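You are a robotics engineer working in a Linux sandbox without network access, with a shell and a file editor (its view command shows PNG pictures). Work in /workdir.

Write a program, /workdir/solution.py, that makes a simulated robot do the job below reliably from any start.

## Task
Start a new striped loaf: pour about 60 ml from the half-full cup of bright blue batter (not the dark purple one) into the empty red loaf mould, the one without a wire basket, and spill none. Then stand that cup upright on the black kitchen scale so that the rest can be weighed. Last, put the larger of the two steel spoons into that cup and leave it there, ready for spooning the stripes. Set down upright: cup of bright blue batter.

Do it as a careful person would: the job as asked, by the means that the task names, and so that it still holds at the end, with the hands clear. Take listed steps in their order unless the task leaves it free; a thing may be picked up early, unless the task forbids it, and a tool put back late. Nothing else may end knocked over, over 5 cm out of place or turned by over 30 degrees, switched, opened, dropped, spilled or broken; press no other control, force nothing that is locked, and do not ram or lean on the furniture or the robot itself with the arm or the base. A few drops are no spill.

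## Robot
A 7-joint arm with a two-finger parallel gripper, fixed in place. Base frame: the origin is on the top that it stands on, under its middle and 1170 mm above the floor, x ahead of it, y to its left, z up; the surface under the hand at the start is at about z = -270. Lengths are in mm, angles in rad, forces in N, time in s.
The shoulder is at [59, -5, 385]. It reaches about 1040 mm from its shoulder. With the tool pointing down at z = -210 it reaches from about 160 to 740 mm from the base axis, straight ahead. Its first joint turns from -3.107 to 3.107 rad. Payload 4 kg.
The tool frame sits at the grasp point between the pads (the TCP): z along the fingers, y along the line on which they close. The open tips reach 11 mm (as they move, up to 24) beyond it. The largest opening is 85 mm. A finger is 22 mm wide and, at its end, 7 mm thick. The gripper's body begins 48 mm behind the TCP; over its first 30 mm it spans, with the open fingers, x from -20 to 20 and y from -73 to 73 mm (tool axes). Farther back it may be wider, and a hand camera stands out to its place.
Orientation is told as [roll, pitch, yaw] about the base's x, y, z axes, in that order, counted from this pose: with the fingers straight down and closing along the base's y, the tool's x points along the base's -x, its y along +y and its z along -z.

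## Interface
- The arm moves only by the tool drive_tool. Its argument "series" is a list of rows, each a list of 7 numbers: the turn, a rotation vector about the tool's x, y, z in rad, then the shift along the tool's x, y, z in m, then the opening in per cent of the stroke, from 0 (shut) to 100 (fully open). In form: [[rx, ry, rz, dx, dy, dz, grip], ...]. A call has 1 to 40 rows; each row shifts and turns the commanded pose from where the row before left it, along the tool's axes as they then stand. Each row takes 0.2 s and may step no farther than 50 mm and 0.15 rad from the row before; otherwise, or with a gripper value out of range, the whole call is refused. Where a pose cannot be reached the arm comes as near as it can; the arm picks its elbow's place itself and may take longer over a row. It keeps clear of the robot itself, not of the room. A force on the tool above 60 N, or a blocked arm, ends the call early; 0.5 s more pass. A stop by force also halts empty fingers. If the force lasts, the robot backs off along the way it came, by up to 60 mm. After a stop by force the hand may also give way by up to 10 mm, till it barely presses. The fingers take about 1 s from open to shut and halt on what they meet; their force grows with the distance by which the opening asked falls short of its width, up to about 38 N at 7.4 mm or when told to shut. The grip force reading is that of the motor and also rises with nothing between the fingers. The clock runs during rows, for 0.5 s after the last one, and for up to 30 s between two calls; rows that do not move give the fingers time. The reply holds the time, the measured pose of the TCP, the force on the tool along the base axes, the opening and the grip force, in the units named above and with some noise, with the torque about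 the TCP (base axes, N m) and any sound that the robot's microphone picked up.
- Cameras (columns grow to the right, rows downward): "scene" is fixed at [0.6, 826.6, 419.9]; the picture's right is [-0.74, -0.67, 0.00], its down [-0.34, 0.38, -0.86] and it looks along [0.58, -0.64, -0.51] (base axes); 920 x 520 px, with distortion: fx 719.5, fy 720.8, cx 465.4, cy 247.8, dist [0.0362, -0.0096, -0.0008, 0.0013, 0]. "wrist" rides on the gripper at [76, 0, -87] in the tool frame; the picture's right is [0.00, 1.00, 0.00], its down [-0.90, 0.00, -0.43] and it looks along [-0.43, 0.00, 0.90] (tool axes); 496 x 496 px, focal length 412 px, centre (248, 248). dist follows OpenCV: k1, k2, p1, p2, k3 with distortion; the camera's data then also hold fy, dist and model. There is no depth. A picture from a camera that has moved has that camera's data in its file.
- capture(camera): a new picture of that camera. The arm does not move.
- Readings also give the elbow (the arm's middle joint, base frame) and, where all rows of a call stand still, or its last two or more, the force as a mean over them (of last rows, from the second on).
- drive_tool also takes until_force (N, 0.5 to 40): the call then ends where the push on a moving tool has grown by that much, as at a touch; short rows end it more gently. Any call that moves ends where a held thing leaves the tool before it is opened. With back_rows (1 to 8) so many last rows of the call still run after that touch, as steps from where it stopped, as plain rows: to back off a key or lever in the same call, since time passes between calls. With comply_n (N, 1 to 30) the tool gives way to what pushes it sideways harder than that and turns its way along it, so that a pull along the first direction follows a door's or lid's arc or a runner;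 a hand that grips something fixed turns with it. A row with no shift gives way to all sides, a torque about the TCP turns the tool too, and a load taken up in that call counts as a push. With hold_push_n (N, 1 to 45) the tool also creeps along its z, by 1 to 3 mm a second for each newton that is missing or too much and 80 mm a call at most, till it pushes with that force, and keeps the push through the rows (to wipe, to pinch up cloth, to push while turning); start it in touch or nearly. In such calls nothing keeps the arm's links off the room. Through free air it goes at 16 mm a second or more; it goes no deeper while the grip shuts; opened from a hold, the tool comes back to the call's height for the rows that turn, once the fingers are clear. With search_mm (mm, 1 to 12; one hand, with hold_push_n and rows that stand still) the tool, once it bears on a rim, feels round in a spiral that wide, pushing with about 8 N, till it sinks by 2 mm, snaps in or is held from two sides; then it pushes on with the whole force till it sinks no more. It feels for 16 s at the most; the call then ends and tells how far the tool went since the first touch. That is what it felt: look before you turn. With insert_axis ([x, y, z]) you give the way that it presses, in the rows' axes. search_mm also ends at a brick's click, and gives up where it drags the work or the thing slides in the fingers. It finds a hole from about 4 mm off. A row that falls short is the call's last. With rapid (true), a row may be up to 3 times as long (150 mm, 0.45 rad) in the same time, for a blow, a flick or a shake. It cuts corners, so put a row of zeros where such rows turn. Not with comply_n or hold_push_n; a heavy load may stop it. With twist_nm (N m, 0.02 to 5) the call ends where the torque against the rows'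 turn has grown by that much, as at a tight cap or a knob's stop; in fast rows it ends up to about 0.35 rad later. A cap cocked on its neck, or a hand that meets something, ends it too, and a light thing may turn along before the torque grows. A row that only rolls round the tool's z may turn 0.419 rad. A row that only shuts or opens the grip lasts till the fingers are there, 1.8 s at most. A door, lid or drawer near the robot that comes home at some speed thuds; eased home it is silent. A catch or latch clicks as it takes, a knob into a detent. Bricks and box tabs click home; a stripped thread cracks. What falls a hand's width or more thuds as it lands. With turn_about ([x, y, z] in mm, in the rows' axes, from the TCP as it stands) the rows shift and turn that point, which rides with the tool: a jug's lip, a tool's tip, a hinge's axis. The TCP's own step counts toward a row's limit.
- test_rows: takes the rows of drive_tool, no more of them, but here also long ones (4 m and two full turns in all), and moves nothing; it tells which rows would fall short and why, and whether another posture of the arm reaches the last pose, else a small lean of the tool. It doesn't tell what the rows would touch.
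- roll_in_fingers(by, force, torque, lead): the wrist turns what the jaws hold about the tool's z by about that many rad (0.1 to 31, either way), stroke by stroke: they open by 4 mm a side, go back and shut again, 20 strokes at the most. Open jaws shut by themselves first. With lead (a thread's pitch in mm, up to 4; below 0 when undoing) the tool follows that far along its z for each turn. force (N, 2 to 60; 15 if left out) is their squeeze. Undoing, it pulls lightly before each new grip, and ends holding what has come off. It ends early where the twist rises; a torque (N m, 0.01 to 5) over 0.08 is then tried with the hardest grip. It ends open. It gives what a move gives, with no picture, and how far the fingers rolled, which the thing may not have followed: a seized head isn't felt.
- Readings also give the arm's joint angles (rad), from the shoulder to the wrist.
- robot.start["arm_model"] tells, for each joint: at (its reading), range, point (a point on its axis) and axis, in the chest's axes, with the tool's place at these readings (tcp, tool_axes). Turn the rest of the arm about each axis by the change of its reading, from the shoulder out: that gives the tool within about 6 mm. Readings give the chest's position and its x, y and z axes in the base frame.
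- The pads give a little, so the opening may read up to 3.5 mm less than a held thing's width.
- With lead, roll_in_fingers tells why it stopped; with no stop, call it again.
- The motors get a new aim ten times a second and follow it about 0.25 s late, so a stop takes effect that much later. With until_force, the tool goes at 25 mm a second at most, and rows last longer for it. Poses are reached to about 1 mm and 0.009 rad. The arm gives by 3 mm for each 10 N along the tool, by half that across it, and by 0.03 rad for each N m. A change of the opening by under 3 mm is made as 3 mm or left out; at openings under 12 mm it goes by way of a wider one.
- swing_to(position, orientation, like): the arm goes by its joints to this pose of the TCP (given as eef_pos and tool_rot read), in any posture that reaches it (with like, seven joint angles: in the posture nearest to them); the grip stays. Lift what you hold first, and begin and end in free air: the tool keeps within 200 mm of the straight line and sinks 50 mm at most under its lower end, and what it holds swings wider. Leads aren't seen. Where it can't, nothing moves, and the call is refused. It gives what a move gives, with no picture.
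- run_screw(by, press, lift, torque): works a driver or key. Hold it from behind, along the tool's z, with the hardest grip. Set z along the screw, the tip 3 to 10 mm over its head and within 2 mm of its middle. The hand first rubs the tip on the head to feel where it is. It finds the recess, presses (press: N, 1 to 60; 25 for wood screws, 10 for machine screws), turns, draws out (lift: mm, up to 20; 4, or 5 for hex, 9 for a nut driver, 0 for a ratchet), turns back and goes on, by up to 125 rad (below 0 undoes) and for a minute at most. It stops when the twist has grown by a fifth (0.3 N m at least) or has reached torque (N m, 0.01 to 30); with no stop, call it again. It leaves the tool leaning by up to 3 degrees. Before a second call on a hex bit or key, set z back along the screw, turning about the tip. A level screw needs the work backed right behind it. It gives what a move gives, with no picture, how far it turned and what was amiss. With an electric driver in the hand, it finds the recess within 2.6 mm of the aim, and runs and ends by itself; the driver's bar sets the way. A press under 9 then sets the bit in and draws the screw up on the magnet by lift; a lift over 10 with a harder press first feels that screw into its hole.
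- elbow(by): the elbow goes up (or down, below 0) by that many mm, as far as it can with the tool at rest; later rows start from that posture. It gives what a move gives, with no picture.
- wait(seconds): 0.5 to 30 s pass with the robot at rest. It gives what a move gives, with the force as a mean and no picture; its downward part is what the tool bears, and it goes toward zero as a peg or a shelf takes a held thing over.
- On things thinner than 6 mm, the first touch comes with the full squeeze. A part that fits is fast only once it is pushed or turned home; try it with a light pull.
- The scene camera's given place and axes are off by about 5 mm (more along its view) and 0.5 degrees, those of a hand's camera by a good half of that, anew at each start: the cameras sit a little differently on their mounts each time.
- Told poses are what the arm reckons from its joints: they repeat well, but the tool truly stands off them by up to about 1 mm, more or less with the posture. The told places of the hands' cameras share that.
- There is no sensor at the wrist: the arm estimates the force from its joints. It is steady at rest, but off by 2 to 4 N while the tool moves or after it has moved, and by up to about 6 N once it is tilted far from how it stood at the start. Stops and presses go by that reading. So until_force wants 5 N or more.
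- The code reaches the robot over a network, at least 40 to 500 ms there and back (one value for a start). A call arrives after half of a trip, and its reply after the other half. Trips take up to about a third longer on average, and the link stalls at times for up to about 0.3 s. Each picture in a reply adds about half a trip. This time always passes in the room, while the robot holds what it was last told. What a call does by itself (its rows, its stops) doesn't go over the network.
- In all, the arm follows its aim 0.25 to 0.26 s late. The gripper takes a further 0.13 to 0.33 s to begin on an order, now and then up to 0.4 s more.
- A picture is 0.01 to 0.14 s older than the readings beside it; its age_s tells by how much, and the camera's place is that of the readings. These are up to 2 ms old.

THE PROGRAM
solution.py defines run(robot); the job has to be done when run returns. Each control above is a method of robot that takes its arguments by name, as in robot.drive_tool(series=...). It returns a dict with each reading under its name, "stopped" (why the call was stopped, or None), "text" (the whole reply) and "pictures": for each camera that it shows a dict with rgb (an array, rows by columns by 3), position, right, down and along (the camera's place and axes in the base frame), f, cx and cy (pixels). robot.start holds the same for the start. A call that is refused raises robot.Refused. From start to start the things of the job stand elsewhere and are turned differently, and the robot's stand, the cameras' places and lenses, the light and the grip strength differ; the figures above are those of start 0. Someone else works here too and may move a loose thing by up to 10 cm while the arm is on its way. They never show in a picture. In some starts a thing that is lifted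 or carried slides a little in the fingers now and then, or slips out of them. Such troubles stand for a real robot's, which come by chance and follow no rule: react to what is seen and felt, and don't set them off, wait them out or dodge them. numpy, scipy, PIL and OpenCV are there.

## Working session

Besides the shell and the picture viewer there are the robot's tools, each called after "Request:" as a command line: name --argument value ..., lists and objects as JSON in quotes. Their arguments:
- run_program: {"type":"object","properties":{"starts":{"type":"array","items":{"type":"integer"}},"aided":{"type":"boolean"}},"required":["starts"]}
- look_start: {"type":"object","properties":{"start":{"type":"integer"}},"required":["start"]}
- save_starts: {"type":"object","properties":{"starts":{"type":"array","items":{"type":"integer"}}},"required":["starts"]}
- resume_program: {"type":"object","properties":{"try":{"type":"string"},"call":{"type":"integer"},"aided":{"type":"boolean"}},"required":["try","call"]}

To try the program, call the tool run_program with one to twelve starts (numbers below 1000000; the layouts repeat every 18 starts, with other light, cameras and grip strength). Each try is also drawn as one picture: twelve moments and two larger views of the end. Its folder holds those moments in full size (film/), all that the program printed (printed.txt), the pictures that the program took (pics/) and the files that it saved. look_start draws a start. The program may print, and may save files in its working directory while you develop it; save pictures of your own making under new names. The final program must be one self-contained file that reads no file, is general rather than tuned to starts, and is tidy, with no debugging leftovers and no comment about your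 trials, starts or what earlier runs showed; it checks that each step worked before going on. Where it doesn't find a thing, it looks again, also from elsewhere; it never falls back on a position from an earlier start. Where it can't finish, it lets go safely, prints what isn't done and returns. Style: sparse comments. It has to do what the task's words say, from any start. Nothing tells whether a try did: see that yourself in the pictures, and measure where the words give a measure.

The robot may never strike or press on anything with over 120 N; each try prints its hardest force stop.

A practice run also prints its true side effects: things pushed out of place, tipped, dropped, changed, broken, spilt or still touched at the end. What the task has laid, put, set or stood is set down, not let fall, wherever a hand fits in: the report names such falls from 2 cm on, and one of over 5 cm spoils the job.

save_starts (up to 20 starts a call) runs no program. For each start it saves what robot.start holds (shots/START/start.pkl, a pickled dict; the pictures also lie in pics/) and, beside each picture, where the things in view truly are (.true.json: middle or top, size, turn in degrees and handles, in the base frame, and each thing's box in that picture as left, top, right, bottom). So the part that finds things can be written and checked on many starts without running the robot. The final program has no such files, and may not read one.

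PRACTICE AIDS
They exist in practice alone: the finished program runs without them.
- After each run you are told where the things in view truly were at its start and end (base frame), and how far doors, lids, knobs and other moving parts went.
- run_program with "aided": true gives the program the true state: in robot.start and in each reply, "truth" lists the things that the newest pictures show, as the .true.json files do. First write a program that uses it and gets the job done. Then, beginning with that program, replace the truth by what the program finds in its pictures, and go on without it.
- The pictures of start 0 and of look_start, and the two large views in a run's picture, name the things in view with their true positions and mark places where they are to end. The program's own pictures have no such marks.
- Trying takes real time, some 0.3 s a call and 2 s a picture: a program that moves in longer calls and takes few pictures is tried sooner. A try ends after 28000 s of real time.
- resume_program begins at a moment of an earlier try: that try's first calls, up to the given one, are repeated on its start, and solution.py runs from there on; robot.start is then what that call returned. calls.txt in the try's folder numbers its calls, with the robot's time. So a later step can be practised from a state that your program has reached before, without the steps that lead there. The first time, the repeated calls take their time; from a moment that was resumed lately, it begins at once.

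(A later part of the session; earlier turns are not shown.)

Request:
run_program --starts '[36,38,40,43,46,47,49,51,52,53]' --aided true

```text
start 36: the program ran to its end; ended at 146 s after 69 calls; force stops 0; side effects: spilled 66 ml or g; something was spilt; picture: runs/024_start36/film.png
truly, at the start (base frame, mm): cup of blue batter middle [441.0, 386.0, -220.0], turned -55.0 degrees; empty loaf mould middle [711.0, 326.0, -222.0], turned 172.0 degrees; kitchen scale pan top [420.0, 182.0, -251.0], turned 180.0 degrees; spoon middle [688.0, 529.0, -261.0], turned -154.0 degrees; lid middle [390.0, 20.0, -161.0], turned 170.0 degrees; bottle of patchouli oil middle [390.0, 20.0, -213.0], turned 170.0 degrees; alcohol spray trigger middle [454.0, -150.0, -90.0], turned to -0.0 degrees (shut 0.0, open 20.0); kitchen scale middle [420.0, 200.0, -260.0], turned 180.0 degrees; kitchen scale tare button middle [365.0, 286.0, -251.0], slid to -0.0 (shut 0.0, open 2.0); teaspoon middle [485.0, 79.0, -263.0], turned -99.0 degrees; alcohol spray middle [428.0, -135.0, -158.0], turned 150.0 degrees; swirl stick middle [275.0, 220.0, -267.0], turned -89.0 degrees; kitchen roll middle [280.0, -150.0, -155.0], turned 180.0 degrees; empty mixing cup middle [175.0, 280.0, -220.0], turned 180.0 degrees; microwave plug middle [355.0, -241.0, -100.0], turned 180.0 degrees
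truly, at the end (base frame, mm): cup of blue batter middle [421.0, 186.0, -201.0], turned -90.0 degrees; empty loaf mould middle [711.0, 326.0, -222.0], turned 172.0 degrees; spoon middle [688.0, 529.0, -261.0], turned -154.0 degrees; kitchen scale tare button middle [365.0, 286.0, -251.0], slid to -0.0 (shut 0.0, open 2.0); kitchen scale middle [420.0, 200.0, -260.0], turned 180.0 degrees; swirl stick middle [275.0, 220.0, -267.0], turned -89.0 degrees; empty mixing cup middle [175.0, 280.0, -220.0], turned 180.0 degrees; wire basket middle [752.0, 135.0, -213.0], turned -169.0 degrees; rainbow soap loaf middle [750.0, 134.0, -218.0]
truly, parts that move: alcohol spray trigger turns from 0 (shut) to 20 (open) degrees: -0 at the start, -0 to -0 on the way, -0 at the end; kitchen scale tare button slides from 0 (shut) to 2 (open) mm: -0 at the start, -0 to -0 on the way, -0 at the end; microwave door turns from 0 (shut) to 100 (open) degrees: 0 at the start, 0 to 0 on the way, 0 at the end
V0 213.5 pool 69.2

start 38: the program ran to its end; ended at 135 s after 71 calls; force stops 0; side effects: spilled 65 ml or g; something was spilt; picture: runs/024_start38/film.png
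truly, at the start (base frame, mm): cup of blue batter middle [500.0, 370.0, -220.0], turned 180.0 degrees; empty loaf mould middle [746.0, 334.0, -222.0], turned 171.0 degrees; kitchen scale pan top [420.0, 182.0, -251.0], turned 180.0 degrees; spoon middle [655.0, 520.0, -261.0], turned 16.0 degrees; empty mixing cup middle [175.0, 280.0, -220.0], turned 180.0 degrees
truly, at the end (base frame, mm): cup of blue batter middle [418.0, 186.0, -201.0], turned 138.0 degrees; empty loaf mould middle [746.0, 334.0, -222.0], turned 171.0 degrees; spoon middle [655.0, 520.0, -261.0], turned 16.0 degrees; kitchen scale tare button middle [365.0, 286.0, -251.0], slid to -0.0 (shut 0.0, open 2.0); kitchen scale middle [420.0, 200.0, -260.0], turned 180.0 degrees; swirl stick middle [275.0, 220.0, -267.0], turned -89.0 degrees; empty mixing cup middle [175.0, 280.0, -220.0], turned 180.0 degrees; wire basket middle [752.0, 136.0, -213.0], turned -169.0 degrees
truly, parts that move: kitchen scale tare button slides from 0 (shut) to 2 (open) mm: -0 at the start, -0 to -0 on the way, -0 at the end; microwave door turns from 0 (shut) to 100 (open) degrees: 0 at the start, 0 to 0 on the way, 0 at the end; alcohol spray trigger turns from 0 (shut) to 20 (open) degrees: -0 at the start, -0 to -0 on the way, -0 at the end
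V0 210.7 pool 60.0

start 40: the program ran to its end; ended at 154 s after 69 calls; force stops 0; side effects: spilled 54 ml or g; something was spilt; picture: runs/024_start40/film.png
truly, at the start (base frame, mm): cup of blue batter middle [481.0, 382.0, -220.0], turned -28.0 degrees; empty loaf mould middle [723.0, 317.0, -222.0], turned 8.0 degrees; kitchen scale pan top [420.0, 182.0, -251.0], turned 180.0 degrees; spoon middle [589.0, 546.0, -261.0], turned -13.0 degrees; kitchen scale tare button middle [365.0, 286.0, -251.0], slid to -0.0 (shut 0.0, open 2.0); empty mixing cup middle [175.0, 280.0, -220.0], turned 180.0 degrees; kitchen scale middle [420.0, 200.0, -260.0], turned 180.0 degrees; swirl stick middle [275.0, 220.0, -267.0], turned -89.0 degrees
truly, at the end (base frame, mm): cup of blue batter middle [421.0, 185.0, -201.0], turned -63.0 degrees; empty loaf mould middle [723.0, 317.0, -222.0], turned 8.0 degrees; spoon middle [589.0, 546.0, -261.0], turned -13.0 degrees; kitchen scale tare button middle [365.0, 286.0, -251.0], slid to -0.0 (shut 0.0, open 2.0); kitchen scale middle [420.0, 200.0, -260.0], turned 180.0 degrees; swirl stick middle [275.0, 220.0, -267.0], turned -89.0 degrees; empty mixing cup middle [175.0, 280.0, -220.0], turned 180.0 degrees; wire basket middle [752.0, 135.0, -213.0], turned -169.0 degrees; rainbow soap loaf middle [750.0, 134.0, -218.0]; loaf mould middle [750.0, 135.0, -217.0], turned -169.0 degrees
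truly, parts that move: kitchen scale tare button slides from 0 (shut) to 2 (open) mm: -0 at the start, -0 to -0 on the way, -0 at the end; microwave door turns from 0 (shut) to 100 (open) degrees: 0 at the start, 0 to 0 on the way, 0 at the end; microwave turntable turns from 0 (shut) to 90 (open) degrees: 0 at the start, 0 to 0 on the way, 0 at the end; alcohol spray trigger turns from 0 (shut) to 20 (open) degrees: -0 at the start, -0 to -0 on the way, -0 at the end
V0 215.4 pool 56.2

start 43: the program ran to its end; ended at 133 s after 70 calls; force stops 0; side effects: spilled 45 ml or g; something was spilt; picture: runs/024_start43/film.png
truly, at the start (base frame, mm): cup of blue batter middle [371.0, 372.0, -220.0], turned -91.0 degrees; empty loaf mould middle [688.0, 372.0, -222.0], turned -5.0 degrees; kitchen scale pan top [370.0, 182.0, -251.0], turned 180.0 degrees; spoon middle [454.0, 527.0, -261.0], turned -118.0 degrees; cup of green batter middle [830.0, 10.0, -220.0], turned 180.0 degrees; rainbow soap loaf middle [700.0, 134.0, -218.0]; wire basket middle [702.0, 135.0, -213.0], turned -169.0 degrees; loaf mould middle [700.0, 135.0, -217.0], turned -169.0 degrees; cup of purple batter middle [730.0, -115.0, -220.0], turned -165.0 degrees; cup of orange batter middle [625.0, -100.0, -220.0], turned 170.0 degrees; cup of red batter middle [935.0, -120.0, -220.0], turned -150.0 degrees; infrared thermometer middle [1067.0, -8.0, -196.0], turned -105.0 degrees; trigger of the thermometer middle [1066.0, -10.0, -185.0], slid to -0.0 (shut 0.0, open 5.0); cup of yellow batter middle [520.0, -125.0, -220.0], turned -175.0 degrees; alcohol spray trigger middle [404.0, -150.0, -90.0], turned to -0.0 degrees (shut 0.0, open 20.0)
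truly, at the end (base frame, mm): cup of blue batter middle [372.0, 187.0, -201.0], turned -120.0 degrees; empty loaf mould middle [688.0, 372.0, -222.0], turned -5.0 degrees; spoon middle [454.0, 527.0, -261.0], turned -118.0 degrees; kitchen scale tare button middle [315.0, 286.0, -251.0], slid to -0.0 (shut 0.0, open 2.0); kitchen scale middle [370.0, 200.0, -260.0], turned 180.0 degrees
truly, parts that move: trigger of the thermometer slides from 0 (shut) to 5 (open) mm: -0 at the start, -0 to -0 on the way, -0 at the end; alcohol spray trigger turns from 0 (shut) to 20 (open) degrees: -0 at the start, -0 to -0 on the way, -0 at the end; kitchen scale tare button slides from 0 (shut) to 2 (open) mm: -0 at the start, -0 to -0 on the way, -0 at the end; microwave door turns from 0 (shut) to 100 (open) degrees: 0 at the start, 0 to 0 on the way, 0 at the end
V0 213.5 pool 49.1

start 46: the program ran to its end; ended at 137 s after 71 calls; force stops 0; side effects: spilled 61 ml or g; something was spilt; picture: runs/024_start46/film.png
truly, at the start (base frame, mm): cup of blue batter middle [500.0, 370.0, -220.0], turned 180.0 degrees; empty loaf mould middle [733.0, 296.0, -222.0], turned -1.0 degrees; kitchen scale pan top [420.0, 182.0, -251.0], turned 180.0 degrees; spoon middle [592.0, 503.0, -261.0], turned 13.0 degrees; empty mixing cup middle [175.0, 280.0, -220.0], turned 180.0 degrees; kitchen scale tare button middle [365.0, 286.0, -251.0], slid to -0.0 (shut 0.0, open 2.0)
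truly, at the end (base frame, mm): cup of blue batter middle [418.0, 185.0, -201.0], turned 141.0 degrees; empty loaf mould middle [733.0, 296.0, -222.0], turned -1.0 degrees; kitchen scale pan top [420.0, 182.0, -251.0], turned 180.0 degrees; spoon middle [592.0, 503.0, -261.0], turned 13.0 degrees; kitchen scale tare button middle [365.0, 286.0, -251.0], slid to -0.0 (shut 0.0, open 2.0); kitchen scale middle [420.0, 200.0, -260.0], turned 180.0 degrees; swirl stick middle [275.0, 220.0, -267.0], turned -89.0 degrees; empty mixing cup middle [175.0, 280.0, -220.0], turned 180.0 degrees; wire basket middle [752.0, 136.0, -213.0], turned -169.0 degrees; rainbow soap loaf middle [750.0, 135.0, -218.0]; loaf mould middle [750.0, 135.0, -217.0], turned -169.0 degrees; lid middle [390.0, 20.0, -161.0], turned 170.0 degrees; teaspoon middle [485.0, 79.0, -263.0], turned -100.0 degrees
truly, parts that move: kitchen scale tare button slides from 0 (shut) to 2 (open) mm: -0 at the start, -0 to -0 on the way, -0 at the end; microwave door turns from 0 (shut) to 100 (open) degrees: 0 at the start, 0 to 0 on the way, 0 at the end; microwave power dial turns from 0 (shut) to 180 (open) degrees: 180 at the start, 180 to 180 on the way, 180 at the end; microwave timer dial turns from 0 (shut) to 300 (open) degrees: 0 at the start, 0 to 0 on the way, 0 at the end; alcohol spray trigger turns from 0 (shut) to 20 (open) degrees: -0 at the start, -0 to -0 on the way, -0 at the end
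V0 212.6 pool 59.4

start 47: the program ran to its end; ended at 134 s after 70 calls; force stops 0; side effects: spilled 69 ml or g; something was spilt; picture: runs/024_start47/film.png
truly, at the start (base frame, mm): cup of blue batter middle [332.0, 374.0, -220.0], turned -10.0 degrees; empty loaf mould middle [630.0, 331.0, -222.0], turned 171.0 degrees; kitchen scale pan top [370.0, 182.0, -251.0], turned 180.0 degrees; spoon middle [387.0, 516.0, -261.0], turned -1.0 degrees; kitchen scale tare button middle [315.0, 286.0, -251.0], slid to -0.0 (shut 0.0, open 2.0); kitchen scale middle [370.0, 200.0, -260.0], turned 180.0 degrees; lid middle [340.0, 20.0, -161.0], turned 170.0 degrees
truly, at the end (base frame, mm): cup of blue batter middle [372.0, 186.0, -201.0], turned -44.0 degrees; empty loaf mould middle [630.0, 331.0, -222.0], turned 171.0 degrees; kitchen scale pan top [370.0, 182.0, -251.0], turned 180.0 degrees; spoon middle [387.0, 516.0, -261.0], turned -1.0 degrees; kitchen scale tare button middle [315.0, 286.0, -251.0], slid to -0.0 (shut 0.0, open 2.0); kitchen scale middle [370.0, 200.0, -260.0], turned 180.0 degrees; swirl stick middle [225.0, 220.0, -267.0], turned -89.0 degrees; empty mixing cup middle [125.0, 280.0, -220.0], turned 180.0 degrees
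truly, parts that move: kitchen scale tare button slides from 0 (shut) to 2 (open) mm: -0 at the start, -0 to -0 on the way, -0 at the end; microwave door turns from 0 (shut) to 100 (open) degrees: 0 at the start, 0 to 0 on the way, 0 at the end; alcohol spray trigger turns from 0 (shut) to 20 (open) degrees: -0 at the start, -0 to -0 on the way, -0 at the end
V0 211.6 pool 65.4

start 49: the program ran to its end; ended at 142 s after 69 calls; force stops 0; side effects: spilled 63 ml or g; something was spilt; picture: runs/024_start49/film.png
truly, at the start (base frame, mm): cup of blue batter middle [452.0, 382.0, -220.0], turned 77.0 degrees; empty loaf mould middle [747.0, 318.0, -222.0], turned -8.0 degrees; kitchen scale pan top [420.0, 182.0, -251.0], turned 180.0 degrees; spoon middle [497.0, 532.0, -261.0], turned -138.0 degrees; kitchen scale tare button middle [365.0, 286.0, -251.0], slid to -0.0 (shut 0.0, open 2.0); kitchen scale middle [420.0, 200.0, -260.0], turned 180.0 degrees; lid middle [390.0, 20.0, -161.0], turned 170.0 degrees
truly, at the end (base frame, mm): cup of blue batter middle [421.0, 185.0, -201.0], turned 39.0 degrees; empty loaf mould middle [747.0, 318.0, -222.0], turned -8.0 degrees; kitchen scale pan top [420.0, 182.0, -251.0], turned 180.0 degrees; spoon middle [497.0, 532.0, -261.0], turned -138.0 degrees; kitchen scale tare button middle [365.0, 286.0, -251.0], slid to -0.0 (shut 0.0, open 2.0); kitchen scale middle [420.0, 200.0, -260.0], turned 180.0 degrees; swirl stick middle [275.0, 220.0, -267.0], turned -89.0 degrees; empty mixing cup middle [175.0, 280.0, -220.0], turned 180.0 degrees; wire basket middle [752.0, 135.0, -213.0], turned -169.0 degrees; rainbow soap loaf middle [750.0, 134.0, -218.0]; loaf mould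 middle [750.0, 135.0, -217.0], turned -169.0 degrees
truly, parts that move: kitchen scale tare button slides from 0 (shut) to 2 (open) mm: -0 at the start, -0 to -0 on the way, -0 at the end; microwave door turns from 0 (shut) to 100 (open) degrees: 0 at the start, 0 to 0 on the way, 0 at the end; microwave turntable turns from 0 (shut) to 90 (open) degrees: 0 at the start, 0 to 0 on the way, 0 at the end; alcohol spray trigger turns from 0 (shut) to 20 (open) degrees: -0 at the start, -0 to -0 on the way, -0 at the end
V0 212.6 pool 60.1

start 51: the program ran to its end; ended at 141 s after 73 calls; force stops 0; side effects: spilled 61 ml or g; something was spilt; picture: runs/024_start51/film.png
truly, at the start (base frame, mm): cup of blue batter middle [500.0, 370.0, -220.0], turned 180.0 degrees; empty loaf mould middle [717.0, 359.0, -222.0], turned 178.0 degrees; kitchen scale pan top [420.0, 182.0, -251.0], turned 180.0 degrees; spoon middle [530.0, 564.0, -261.0], turned -23.0 degrees; empty mixing cup middle [175.0, 280.0, -220.0], turned 180.0 degrees; microwave door middle [16.0, 142.0, -129.0], turned to 0.0 degrees (shut 0.0, open 100.0); soap trimming middle [-31.0, 447.0, -266.0], turned -155.0 degrees; sponge middle [10.0, 295.0, -254.0]; soap trimming middle [-74.0, 477.0, -264.0], turned -108.0 degrees
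truly, at the end (base frame, mm): cup of blue batter middle [415.0, 187.0, -201.0], turned 133.0 degrees; empty loaf mould middle [717.0, 359.0, -222.0], turned 178.0 degrees; kitchen scale pan top [420.0, 182.0, -251.0], turned 180.0 degrees; spoon middle [530.0, 564.0, -261.0], turned -23.0 degrees; kitchen scale tare button middle [365.0, 286.0, -251.0], slid to -0.0 (shut 0.0, open 2.0); kitchen scale middle [420.0, 200.0, -260.0], turned 180.0 degrees; swirl stick middle [275.0, 220.0, -267.0], turned -89.0 degrees; empty mixing cup middle [175.0, 280.0, -220.0], turned 180.0 degrees
truly, parts that move: microwave door turns from 0 (shut) to 100 (open) degrees: 0 at the start, 0 to 0 on the way, 0 at the end; kitchen scale tare button slides from 0 (shut) to 2 (open) mm: -0 at the start, -0 to -0 on the way, -0 at the end; microwave power dial turns from 0 (shut) to 180 (open) degrees: 180 at the start, 180 to 180 on the way, 180 at the end; microwave timer dial turns from 0 (shut) to 300 (open) degrees: 0 at the start, 0 to 0 on the way, 0 at the end; alcohol spray trigger turns from 0 (shut) to 20 (open) degrees: -0 at the start, -0 to -0 on the way, -0 at the end
V0 209.8 pool 58.0

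start 52: the program ran to its end; ended at 160 s after 71 calls; force stops 0; side effects: spilled 55 ml or g; something was spilt; picture: runs/024_start52/film.png
truly, at the start (base frame, mm): cup of blue batter middle [325.0, 376.0, -220.0], turned -165.0 degrees; empty loaf mould middle [684.0, 347.0, -222.0], turned 14.0 degrees; kitchen scale pan top [370.0, 182.0, -251.0], turned 180.0 degrees; spoon middle [663.0, 512.0, -261.0], turned -161.0 degrees; lid middle [-305.0, 550.0, -63.0], turned 160.0 degrees; empty mixing cup middle [125.0, 280.0, -220.0], turned 180.0 degrees
truly, at the end (base frame, mm): cup of blue batter middle [371.0, 187.0, -201.0], turned 158.0 degrees; empty loaf mould middle [684.0, 347.0, -222.0], turned 14.0 degrees; spoon middle [664.0, 509.0, -261.0], turned -161.0 degrees; kitchen scale tare button middle [315.0, 286.0, -251.0], slid to -0.0 (shut 0.0, open 2.0); kitchen scale middle [370.0, 200.0, -260.0], turned 180.0 degrees; swirl stick middle [225.0, 220.0, -267.0], turned -89.0 degrees; wire basket middle [702.0, 135.0, -213.0], turned -169.0 degrees; rainbow soap loaf middle [700.0, 134.0, -218.0]; loaf mould middle [700.0, 135.0, -217.0], turned -169.0 degrees
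truly, parts that move: kitchen scale tare button slides from 0 (shut) to 2 (open) mm: -0 at the start, -0 to -0 on the way, -0 at the end; microwave door turns from 0 (shut) to 100 (open) degrees: 0 at the start, 0 to 0 on the way, 0 at the end; alcohol spray trigger turns from 0 (shut) to 20 (open) degrees: -0 at the start, -0 to -0 on the way, -0 at the end
V0 211.6 pool 61.8

start 53: the program ran to its end; ended at 144 s after 74 calls; force stops 0; side effects: spilled 69 ml or g; something was spilt; picture: runs/024_start53/film.png
truly, at the start (base frame, mm): cup of blue batter middle [450.0, 370.0, -220.0], turned 180.0 degrees; empty loaf mould middle [684.0, 357.0, -222.0], turned -179.0 degrees; kitchen scale pan top [370.0, 182.0, -251.0], turned 180.0 degrees; spoon middle [589.0, 466.0, -261.0], turned -11.0 degrees; lid middle [340.0, 20.0, -161.0], turned 170.0 degrees; alcohol spray trigger middle [404.0, -150.0, -90.0], turned to -0.0 degrees (shut 0.0, open 20.0); bottle of patchouli oil middle [340.0, 20.0, -213.0], turned 170.0 degrees; kitchen scale middle [370.0, 200.0, -260.0], turned 180.0 degrees; kitchen scale tare button middle [315.0, 286.0, -251.0], slid to -0.0 (shut 0.0, open 2.0); teaspoon middle [435.0, 79.0, -263.0], turned -99.0 degrees; alcohol spray middle [378.0, -135.0, -158.0], turned 150.0 degrees; kitchen roll middle [230.0, -150.0, -155.0], turned 180.0 degrees; swirl stick middle [225.0, 220.0, -267.0], turned -89.0 degrees; microwave plug middle [305.0, -241.0, -100.0], turned 180.0 degrees; empty mixing cup middle [125.0, 280.0, -220.0], turned 180.0 degrees
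truly, at the end (base frame, mm): cup of blue batter middle [373.0, 190.0, -201.0], turned 139.0 degrees; empty loaf mould middle [684.0, 357.0, -222.0], turned -179.0 degrees; spoon middle [589.0, 466.0, -261.0], turned -11.0 degrees; kitchen scale tare button middle [315.0, 286.0, -251.0], slid to -0.0 (shut 0.0, open 2.0); kitchen scale middle [370.0, 200.0, -260.0], turned 180.0 degrees; swirl stick middle [225.0, 220.0, -267.0], turned -89.0 degrees
truly, parts that move: alcohol spray trigger turns from 0 (shut) to 20 (open) degrees: -0 at the start, -0 to -0 on the way, -0 at the end; kitchen scale tare button slides from 0 (shut) to 2 (open) mm: -0 at the start, -0 to -0 on the way, -0 at the end; microwave door turns from 0 (shut) to 100 (open) degrees: 0 at the start, 0 to 0 on the way, 0 at the end
V0 210.7 pool 65.2
```

```bash
cd /workdir && wc -l src/*.py && cat build.sh && cat src/f_run.py
```

```text
  138 src/a_kin.py
  173 src/b_arm.py
  206 src/c_see.py
   97 src/d_cup.py
   56 src/d_spoon.py
   65 src/e1_bench.py
  175 src/e2_cup.py
  177 src/e3_spoon.py
   87 src/f_run.py
 1174 total
#!/bin/sh
cd /workdir && cat src/*.py dev/log.py dev/$1.py > solution.py
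if [ -n "$2" ]; then echo "STATE='$(base64 -w0 $2)'" >> solution.py; fi
python3 -c "import ast;ast.parse(open('solution.py').read())"


TILT, TILT_FILL, ML_PER_DEGREE = 94.5, 212.5, 4.7
POUR, WEIGH, PUT_SPOON = "pour 60 ml into the mould", "stand the cup on the scale", "put the large spoon in the cup"


class Job:
    def __init__(self, robot):
        self.arm = Arm(robot)
        self.bench = Bench(self.arm)
        self.cup = Cup(self.bench)
        self.spoon = Spoon(self.bench, self.cup)
        self.done = dict.fromkeys((POUR, WEIGH, PUT_SPOON), False)

    def let_go(self):
        for thing in (self.cup, self.spoon):
            if thing.held:
                return thing.let_go()
        self.arm.move(np.r_[self.arm.p[:2], max(self.arm.p[2], -70)])
        self.arm.jaws(85)

    def attempt(self, step, *arguments):
        for _ in range(7):
            try:
                return step(*arguments)
            except Setback as setback:
                print(f"Trying again: {setback}.")
                self.let_go()
        raise Trouble("it went wrong too often")

    def pour(self, extra):
        """Tilting to the same angle again adds next to nothing, so a pour that was cut short can be repeated."""
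        self.done[WEIGH] = False
        self.cup.take()
        self.cup.bring_to_mould()
        self.cup.pour(TILT + np.clip((TILT_FILL - self.cup.filled) / ML_PER_DEGREE, -12, 12) + extra)

    def weigh(self):
        cup = self.cup
        self.done[WEIGH] = not cup.held and cup.on_pan()
        if not self.done[WEIGH]:
            if not cup.held:
                cup.take()
            cup.bring_to_scale()
            cup.stand(self.bench.pan())
            self.done[WEIGH] = cup.on_pan()
        if not self.done[WEIGH]:
            raise Setback("the cup is not on the pan")

    def put_spoon(self):
        spoon = self.spoon
        if spoon.near is not None:
            self.weigh()
        if spoon.take():
            spoon.put_in_cup()
            if not spoon.in_cup(self.arm.look()):
                raise Setback("the spoon is not in the cup")
        elif not spoon.in_cup(self.cup.locate()):
            raise Trouble("the large spoon was not found")

    def work(self):
        self.arm.get_ready()
        self.bench.survey()
        extra = 0.0
        for _ in range(3):
            self.attempt(self.pour, extra)
            self.attempt(self.weigh)
            amount = self.attempt(self.bench.poured)
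            note('pool', round(amount, 1), 'V0', round(self.cup.filled, 1))
            if amount > 36:
                self.done[POUR] = True
                break
            extra += min((55 - amount) / ML_PER_DEGREE, 5)
        self.attempt(self.put_spoon)
        self.done[PUT_SPOON] = True


def run(robot):
    job = Job(robot)
    try:
        job.work()
    except (Trouble, robot.Refused) as trouble:
        print(f"Stopping: {trouble}.")
        with suppress(Trouble, robot.Refused):
            job.let_go()
    undone = [step for step, done in job.done.items() if not done]
    print(f"Not done: {'; '.join(undone)}." if undone else "Done.")
```

```bash
cd /workdir && cat src/e2_cup.py
```

```text
SIDE_DIP, GRIP_HEIGHT = rad(22), 56.0
CARRY = MOULD_TOP + 35 + CUP_HEIGHT


class Cup:
    """The cup of blue batter: its rim's middle where it last stood, and its rim and axis in the hand."""

    def __init__(self, bench):
        self.bench, self.arm = bench, bench.arm
        self.rim = self.held = self.filled = None

    def locate(self):
        for view in self.bench.views("cup", self.rim):
            rim, score = max((find_cup(view, floor) for floor in (COUNTER, PAN_TOP)), key=lambda fit: fit[1])
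            if score > 0.27:
                self.rim = rim
                return view
        raise Trouble("the cup of blue batter was not found standing")

    @staticmethod
    def grip(rim, azimuth, back=0.0, above=0.0):
        R = aim(azimuth, SIDE_DIP)
        return rim + (GRIP_HEIGHT - CUP_HEIGHT + above) * UP - 5 * heading(azimuth) - back * R[:, 2], R

    def approach(self, rim):
        """The heading with the most room for the hand beside the cup, and the posture to begin it from."""
        arm, boxes, options = self.arm, self.bench.boxes(), []
        for azimuth in bearing(rim) - rad(np.arange(30, 100, 7)):
            way = [self.grip(rim, azimuth, *stage) for stage in ((100, 120), (100, 0), (0, 0))]
            for hover in [q for q in arm.postures(*way[0]) if abs(q[6]) < 1.5][:1]:
                q = arm.rehearse(hover, way[1:], boxes)
                if q is not None:
                    options.append((min(arm.clearance(q, boxes), 25) + 100 * arm.kin.margin(q), azimuth, hover))
        if not options:
            raise Trouble("the cup is out of reach")
        return max(options, key=lambda option: option[0])[1:]

    def take(self):
        arm = self.arm
        self.locate()
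        rim = self.rim
        azimuth, hover = self.approach(rim)
        arm.go(hover)
        depths, shore = np.arange(25, 75, 0.2), 0
        for back, speed in ((100, 150), (55, 80), (0, 50)):
            arm.glide(*self.grip(rim, azimuth, back), speed=speed)
            view = arm.look()
            rim, axis, seen = fit_rim(view, rim, UP)
            if seen < 0.6 or axis[2] < 0.99 or abs(rim[2] - self.rim[2]) > 6:
                arm.glide(*self.grip(self.rim, azimuth, 100), speed=70)
                raise Setback("the cup is no longer where it stood")
            shore = shore + shore_scores(view, rim, depths)
        self.filled = self.filled or volume(depths[shore.argmax()])
        arm.glide(*self.grip(rim, azimuth), speed=30)
        self.held = arm.R.T @ (rim - arm.p), arm.R.T @ UP
        arm.jaws(72, 4)
        self.check()
        arm.glide(arm.p + 15 * UP, speed=40)
        self.check()

    def check(self):
        """Keep a gentle hold of the cup and see how it now sits in the fingers."""
        arm = self.arm
        while arm.squeeze < 10 and arm.opening > 62:
            arm.jaws(arm.opening - 3.1, 3)
        if arm.gap < arm.opening + 1:
            raise Setback("the cup is not in the fingers")
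        *held, seen = track_rim(arm.look(), *self.held)
        if seen > 0.7:
            self.held = held

    def pose(self, rim, azimuth, tilt=np.zeros(3)):
        """The tool's pose that puts the held cup's rim there, tilted by a rotation vector."""
        R = aim(azimuth, SIDE_DIP)
        R = turn(tilt) @ turn(np.cross(R @ self.held[1], UP)) @ R
        return rim - R @ self.held[0], R

    def rim_in_hand(self):
        return self.arm.p + self.arm.R @ self.held[0]

    def carry(self, xy=None, azimuth=None):
        """Take the cup upright, above the moulds, to a place and a heading; what is left out stays."""
        arm = self.arm
        start = np.r_[self.rim_in_hand()[:2], yaw_of(arm.R[:, 2])]
        goal = np.r_[start[:2] if xy is None else xy[:2], start[2] if azimuth is None else azimuth]
        for x, y, azimuth in np.linspace(start, goal, int(abs(goal[2] - start[2]) / rad(45)) + 2)[1:]:
            arm.glide(*self.pose(np.array([x, y, CARRY]), azimuth), speed=100, spin=0.4)
            arm.raise_elbow()

    def pour_pose(self, tilt):
        """The cup tilted along the mould towards the robot, its lip low over the middle line."""
        along, outward = self.bench.mould_axis(), bearing(self.bench.mould.middle)
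        forward = along + np.clip(wrap(outward + rad(138) - along), -rad(22), rad(22)) + tilt / 2 - rad(46)
        lip, way = self.bench.pouring_place(), heading(forward)
        lip[2] = MOULD_TOP + 35 + CUP_HEIGHT * max(np.cos(tilt + TAPER), 0)
        rim = lip - RIM * (np.cos(tilt) * way - np.sin(tilt) * UP)
        return self.pose(rim, wrap(forward - rad(64)), tilt * np.cross(UP, way))

    def tilted(self):
        return np.degrees(np.arccos(min(self.arm.R[2] @ self.held[1], 1)))

    def tilt(self, angle, rate):
        """Turn the cup about its lip to an angle, in degrees and degrees a second."""
        arm = self.arm
        angles = np.linspace(self.tilted(), angle, int(np.ceil(5 * abs(angle - self.tilted()) / rate)) + 1)
        first, *poses = (self.pour_pose(rad(angle)) for angle in angles)
        if not arm.follow(line((arm.p, arm.R), first, 60, 0.25) + poses):
            raise Setback(f"the pour was stopped: {arm.stopped}")

    def bring_to_mould(self):
        p, R = self.pour_pose(0)
        self.carry()
        self.carry(p + R @ self.held[0], bearing(p) - rad(30))
        self.carry(azimuth=yaw_of(R[:, 2]))
        if self.bench.changed(self.rim_in_hand()):
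            p, R = self.pour_pose(0)
            self.carry(p + R @ self.held[0], yaw_of(R[:, 2]))
        self.check()

    def pour(self, angle):
        """The batter is stiff: it flows until its slope is gentle enough, so the tilt sets the amount."""
        self.tilt(50, 15)
        self.check()
        self.tilt(angle, 15)
        self.arm.wait(6)
        self.tilt(0, 18)
        self.arm.wait(5)

    def bring_over(self, rim):
        azimuth = self.approach(rim)[0]
        self.carry(azimuth=min(yaw_of(self.arm.R[:, 2]), bearing(self.arm.p) - rad(35)))
        self.check()
        self.carry(rim, azimuth)

    def bring_to_scale(self):
        self.bench.changed(self.rim_in_hand())
        self.bring_over(self.bench.pan())
        if self.bench.changed(self.rim_in_hand()):
            self.bring_over(self.bench.pan())

    def stand(self, rim):
        arm = self.arm
        azimuth = yaw_of(arm.R[:, 2])
        arm.glide(*self.pose(rim + 20 * UP, azimuth), speed=70)
        self.check()
        arm.glide(*self.pose(rim + 6 * UP, azimuth), speed=40)
        arm.move(*self.pose(rim - 1.5 * UP, azimuth), speed=8, until_force=7)
        self.rim = rim
        self.open()

    def on_pan(self):
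        """Look whether the cup stands in the middle of the scale's pan."""
        scale, score = find_scale([self.locate()])
        if score > 0.45 and np.linalg.norm(scale.middle - self.bench.scale.middle) > 12:
            self.bench.scale = scale
        return np.linalg.norm(self.rim - self.bench.pan()) < 18

    def open(self):
        arm = self.arm
        arm.jaws(85, 4)
        self.held = None
        arm.move(arm.p - 95 * arm.R[:, 2], speed=70)
        arm.move(arm.p + 110 * UP)

    def let_go(self):
        """Put the cup back where it stood, if it is still in the hand."""
        if self.arm.gap < self.arm.opening + 1:
            return self.open()
        if self.tilted() > 25:
            self.tilt(0, 18)
            self.arm.wait(5)
        self.bring_over(self.rim)
        self.stand(self.rim)
```

```bash
cd /workdir && cat src/e3_spoon.py src/e1_bench.py
```

```text
SPOON_PITCH, HOVER = rad(65), 135.0
STAGES = np.array([(400, 480, COUNTER), (340, 480, COUNTER), (470, 545, COUNTER), (370, 565, COUNTER)])
# Grips: the place along the spoon, the hand's heading from that of the bowl, and its dip.
LAST_GRIP = (-42, 0, rad(45))
SHIFT_GRIPS = [(0, turned, rad(dip)) for dip in (90, 70, 58, 46, 38) for turned in (0, np.pi)] + [LAST_GRIP]
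SKEWS = [0, 12, -12, 24, -24, 34, -34, 45, -45, 55, -55]


class Spoon:
    """The large spoon; a pose of it is its middle and its axes, the first of which points to the bowl."""

    def __init__(self, bench, cup):
        self.bench, self.arm, self.cup = bench, bench.arm, cup
        self.near = self.held = self.way_back = None

    def boxes(self):
        return [*self.bench.boxes(), cup_box(self.cup.rim)]

    def locate(self):
        for view in self.bench.views("spoon", self.near):
            for box in self.boxes():
                view.hide(box.corners())
            xy, yaw, score = find_spoon(view)
            if score > 0.3:
                pose, fit = self.refine(view, (np.r_[xy, COUNTER], turn(yaw * UP)))
                if score + fit > 0.85:
                    self.near = xy
                    return pose[0], turn(yaw_of(pose[1][:, 0]) * UP)
        return None

    @staticmethod
    def refine(view, pose):
        return fit_spoon(view, pose, np.array([0, 0, 10]), np.array([6, 6, 0, 0.42, 0, 0.075]))

    @staticmethod
    def grip(pose, grip, above=0.0):
        """The tool's pose with the lowest corners of the pads beside the handle, just over the counter."""
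        (middle, axes), (along, turned, dip) = pose, grip
        azimuth = yaw_of(axes[:, 0]) + turned
        p = middle + along * axes[:, 0] - 10 * np.cos(dip) * heading(azimuth)
        return np.r_[p[:2], COUNTER + 23.5 * np.sin(dip) + 11 * np.cos(dip) + 1.3 + above], aim(azimuth, dip)

    def plan(self, pose, grips, skews, shares):
        """A grip and a way, low over the counter, that bring the spoon near and turn its bowl away from the robot.

        At the limit of its reach the hand comes askew, and the closing pads swing the spoon into line.
        """
        arm, boxes, (middle, axes) = self.arm, self.boxes(), pose
        front = max(600, (middle + SPOON @ axes.T)[:, 1].max() - 10)
        for skew, share, stage in product(rad(skews), shares, STAGES):
            opening = 34 + 20 * abs(np.tan(skew))
            swivel = share * wrap(bearing(stage) - yaw_of(axes[:, 0]) - skew)
            way = [(middle + k * (stage - middle), turn(k * swivel * UP) @ axes) for k in np.linspace(0, 1, 6)]
            outlines = np.array([p + SPOON @ (turn(skew * UP) @ R).T for p, R in way[1:]])
            if min(box.distance(outlines).min() for box in boxes) < 12 or outlines[-1, :, 1].max() > front:
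                continue
            for grip in np.array(grips) + [0, skew, 0]:
                poses = [self.grip(way[0], grip)] + [self.grip(step, grip, 8) for step in way]
                for hover in arm.postures(*self.grip(way[0], grip, HOVER), boxes):
                    if arm.rehearse(hover, poses, boxes, opening) is not None:
                        note('plan', np.degrees(skew).round(), share, stage, round(np.degrees(swivel)), grip[0], np.degrees(grip[1:]))
                        return grip, opening, hover, poses[2:]
        return None

    def fetch(self, pose, grip, opening, hover, way):
        arm = self.arm
        arm.go(hover)
        clear = (h for h in (45, 65, 90) if arm.rehearse(hover, [self.grip(pose, grip, h - 8)], self.boxes()) is not None)
        arm.glide(*self.grip(pose, grip, next(clear, HOVER)))
        pose, fit = self.refine(arm.look(), pose)
        if fit < 0.33:
            raise Setback("the spoon is no longer where it lay")
        arm.jaws(opening)
        arm.glide(*self.grip(pose, grip, 8), speed=60)
        arm.move(*self.grip(pose, grip), speed=15, until_force=8)
        arm.jaws(0, 4)
        self.held, self.way_back = (arm.R.T @ (pose[0] - arm.p), arm.R.T @ pose[1]), None
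        if arm.gap < 1.2:
            raise Setback("the fingers missed the spoon")
        arm.glide(arm.p + 8 * UP, speed=30)
        for step in way:
            arm.glide(*step, speed=120, spin=0.7)
            self.near = arm.p

    def check(self):
        """See how the spoon sits in the fingers; it must still be held by its edges."""
        arm = self.arm
        if arm.gap < 6:
            raise Setback("the spoon has turned in the fingers")
        view = arm.look()
        (middle, axes), fit = fit_spoon(view, (arm.p + arm.R @ self.held[0], arm.R @ self.held[1]),
                                        np.array([LAST_GRIP[0], 0, 7]), np.array([8, 0.5, 0, 0.21, 0.25, 0.05]))
        if fit < 0.35:
            raise Setback("the spoon has slid in the fingers")
        self.held = arm.R.T @ (middle - arm.p), arm.R.T @ axes
        return view

    def dipped(self, azimuth, depth, ahead=0):
        """The tool's pose that holds the spoon steeply, its tip this deep in the cup."""
        R = aim(azimuth, SPOON_PITCH + np.arctan2(self.held[1][0, 0], self.held[1][2, 0]))
        tip = self.cup.rim + (6 + 0.1 * depth + ahead) * heading(azimuth) - depth * UP
        return tip - R @ (self.held[0] + self.held[1] @ SPOON_TIP), R

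    def approach(self):
        """The heading and the posture over the cup that are the shortest clear swing away."""
        arm, options = self.arm, []
        for azimuth in bearing(self.cup.rim) + rad(np.arange(55, 120, 15)):
            for hover in arm.postures(*self.dipped(azimuth, -45, 45)):
                room = min(arm.clearance(q, self.boxes()) for q in np.linspace(arm.q, hover, 14))
                if room > 10 and arm.rehearse(hover, [self.dipped(azimuth, depth) for depth in (-20, DEPTH)]) is not None:
                    options.append((min(room, 40) - 20 * np.abs(hover - arm.q).sum(), azimuth, hover))
        if not options:
            raise Setback("the spoon cannot be brought over the cup from here")
        return max(options, key=lambda option: option[0])[1:]

    def sight_cup(self, view):
        rim, _, seen = fit_rim(view, self.cup.rim, UP, standing=True)
        note('sight', rim - self.cup.rim, round(seen, 2))
        if seen < 0.4:
            raise Setback("the cup is no longer where it stood")
        self.cup.rim = rim

    def take(self):
        """Lay the spoon down in a better place until the grip that serves for the cup is possible; False if it is gone."""
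        for _ in range(4):
            pose = self.locate()
            if pose is None:
                return False
            plan = self.plan(pose, [LAST_GRIP], [0], [1])
            if plan:
                self.fetch(pose, *plan)
                return True
            plan = self.plan(pose, SHIFT_GRIPS, SKEWS, [1, 0.75, 0.5, 0])
            if not plan:
                break
            self.fetch(pose, *plan)
            self.let_go()
        raise Trouble("the spoon is out of reach")

    def put_in_cup(self):
        arm = self.arm
        self.check()
        arm.glide(arm.p + 110 * UP)
        azimuth, hover = self.approach()
        self.way_back = arm.q
        arm.swing(hover)
        self.sight_cup(self.check())
        arm.glide(*self.dipped(azimuth, -20), speed=70)
        arm.glide(*self.dipped(azimuth, 45), speed=50)
        arm.move(*self.dipped(azimuth, DEPTH - 6), speed=20, until_force=6)
        self.open(-arm.R[:, 2])

    def in_cup(self, view):
        self.sight_cup(view)
        return handle_score(view, self.cup.rim) > 0.46

    def open(self, away):
        arm = self.arm
        arm.jaws(35, 4)
        self.held = None
        arm.move(arm.p + 60 * away, speed=60)
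        arm.opening = 85.0
        arm.move(arm.p + 60 * UP)

    def let_go(self):
        """Lay the spoon on the counter, if it is still in the hand."""
        arm = self.arm
        if arm.gap > 1.2:
            if self.way_back is not None:
                arm.move(np.r_[arm.p[:2], max(arm.p[2], 25)])
                arm.swing(self.way_back)
            low = np.abs(arm.R[2]) @ [11, 0, 23.5]
            arm.move(np.r_[arm.p[:2], COUNTER + low + 9], speed=100)
            arm.move(np.r_[arm.p[:2], COUNTER + low + 1.3], speed=15, until_force=6)
        self.open(UP)


LOOKOUTS = {"mould": [(740, 370), (620, 480), (760, 280), (560, 330)],
            "scale": [(410, 220), (480, 300), (350, 320)],
            "spare cup": [(260, 320), (190, 340), (220, 420)],
            "cup": [(440, 420), (360, 480), (560, 480), (400, 280), (600, 340)],
            "spoon": [(560, 510), (430, 490), (700, 510), (330, 470), (480, 370), (680, 340), (300, 300)]}


class Bench:
    """What stands where on the counter."""

    def __init__(self, arm):
        self.arm = arm
        self.mould = self.scale = None
        self.others = []
        self.outset = arm.look("scene")

    def views(self, name, near=None):
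        """Pictures from one lookout after another."""
        for x, y in ([] if near is None else [near[:2]]) + LOOKOUTS[name]:
            view = self.arm.peer(np.array([x, y, COUNTER + 30]), bearing((x, y)) - rad(60), 400)
            if view:
                yield view

    def locate(self, name, finder, least):
        seen = []
        for view in self.views(name):
            seen.append(view)
            box, score = finder(seen)
            if score > least and len(seen) > 1:
                return box
        raise Trouble(f"the {name} was not found")

    def survey(self):
        self.mould = self.locate("mould", find_mould, 0.6)
        self.scale = self.locate("scale", find_scale, 0.45)
        spares = (find_cup(view, blue=False) for view in self.views("spare cup"))
        self.others = next(([cup_box(rim)] for rim, score in spares if score > 0.15), [])

    def changed(self, rim):
        """Whether the mould or the scale has been moved; if so, its new place is noted. The cup's rim is given."""
        view = self.arm.look("scene")
        view.hide(cup_box(rim).corners())
        mould, scale = (trace(box, self.outset, view) for box in (self.mould, self.scale))
        self.mould, self.scale = mould or self.mould, scale or self.scale
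        return bool(mould or scale)

    def mould_axis(self):
        """The heading along the mould towards the robot."""
        return self.mould.yaw + np.pi * (np.cos(self.mould.yaw - bearing(self.mould.middle)) > 0)

    def pouring_place(self):
        return self.mould.middle + 50 * heading(self.mould_axis())

    def poured(self):
        view = self.arm.peer(self.pouring_place() - 40 * UP, self.mould_axis() + np.pi, 380)
        return pool_volume(view or next(self.views("mould", self.mould.middle)), self.mould)

    def boxes(self):
        return [self.mould, self.scale, *self.others]

    def pan(self):
        """Where the cup's rim is when it stands in the middle of the scale's pan."""
        return np.r_[(self.scale.middle - 18 * heading(self.scale.yaw))[:2], PAN_TOP + CUP_HEIGHT]
```

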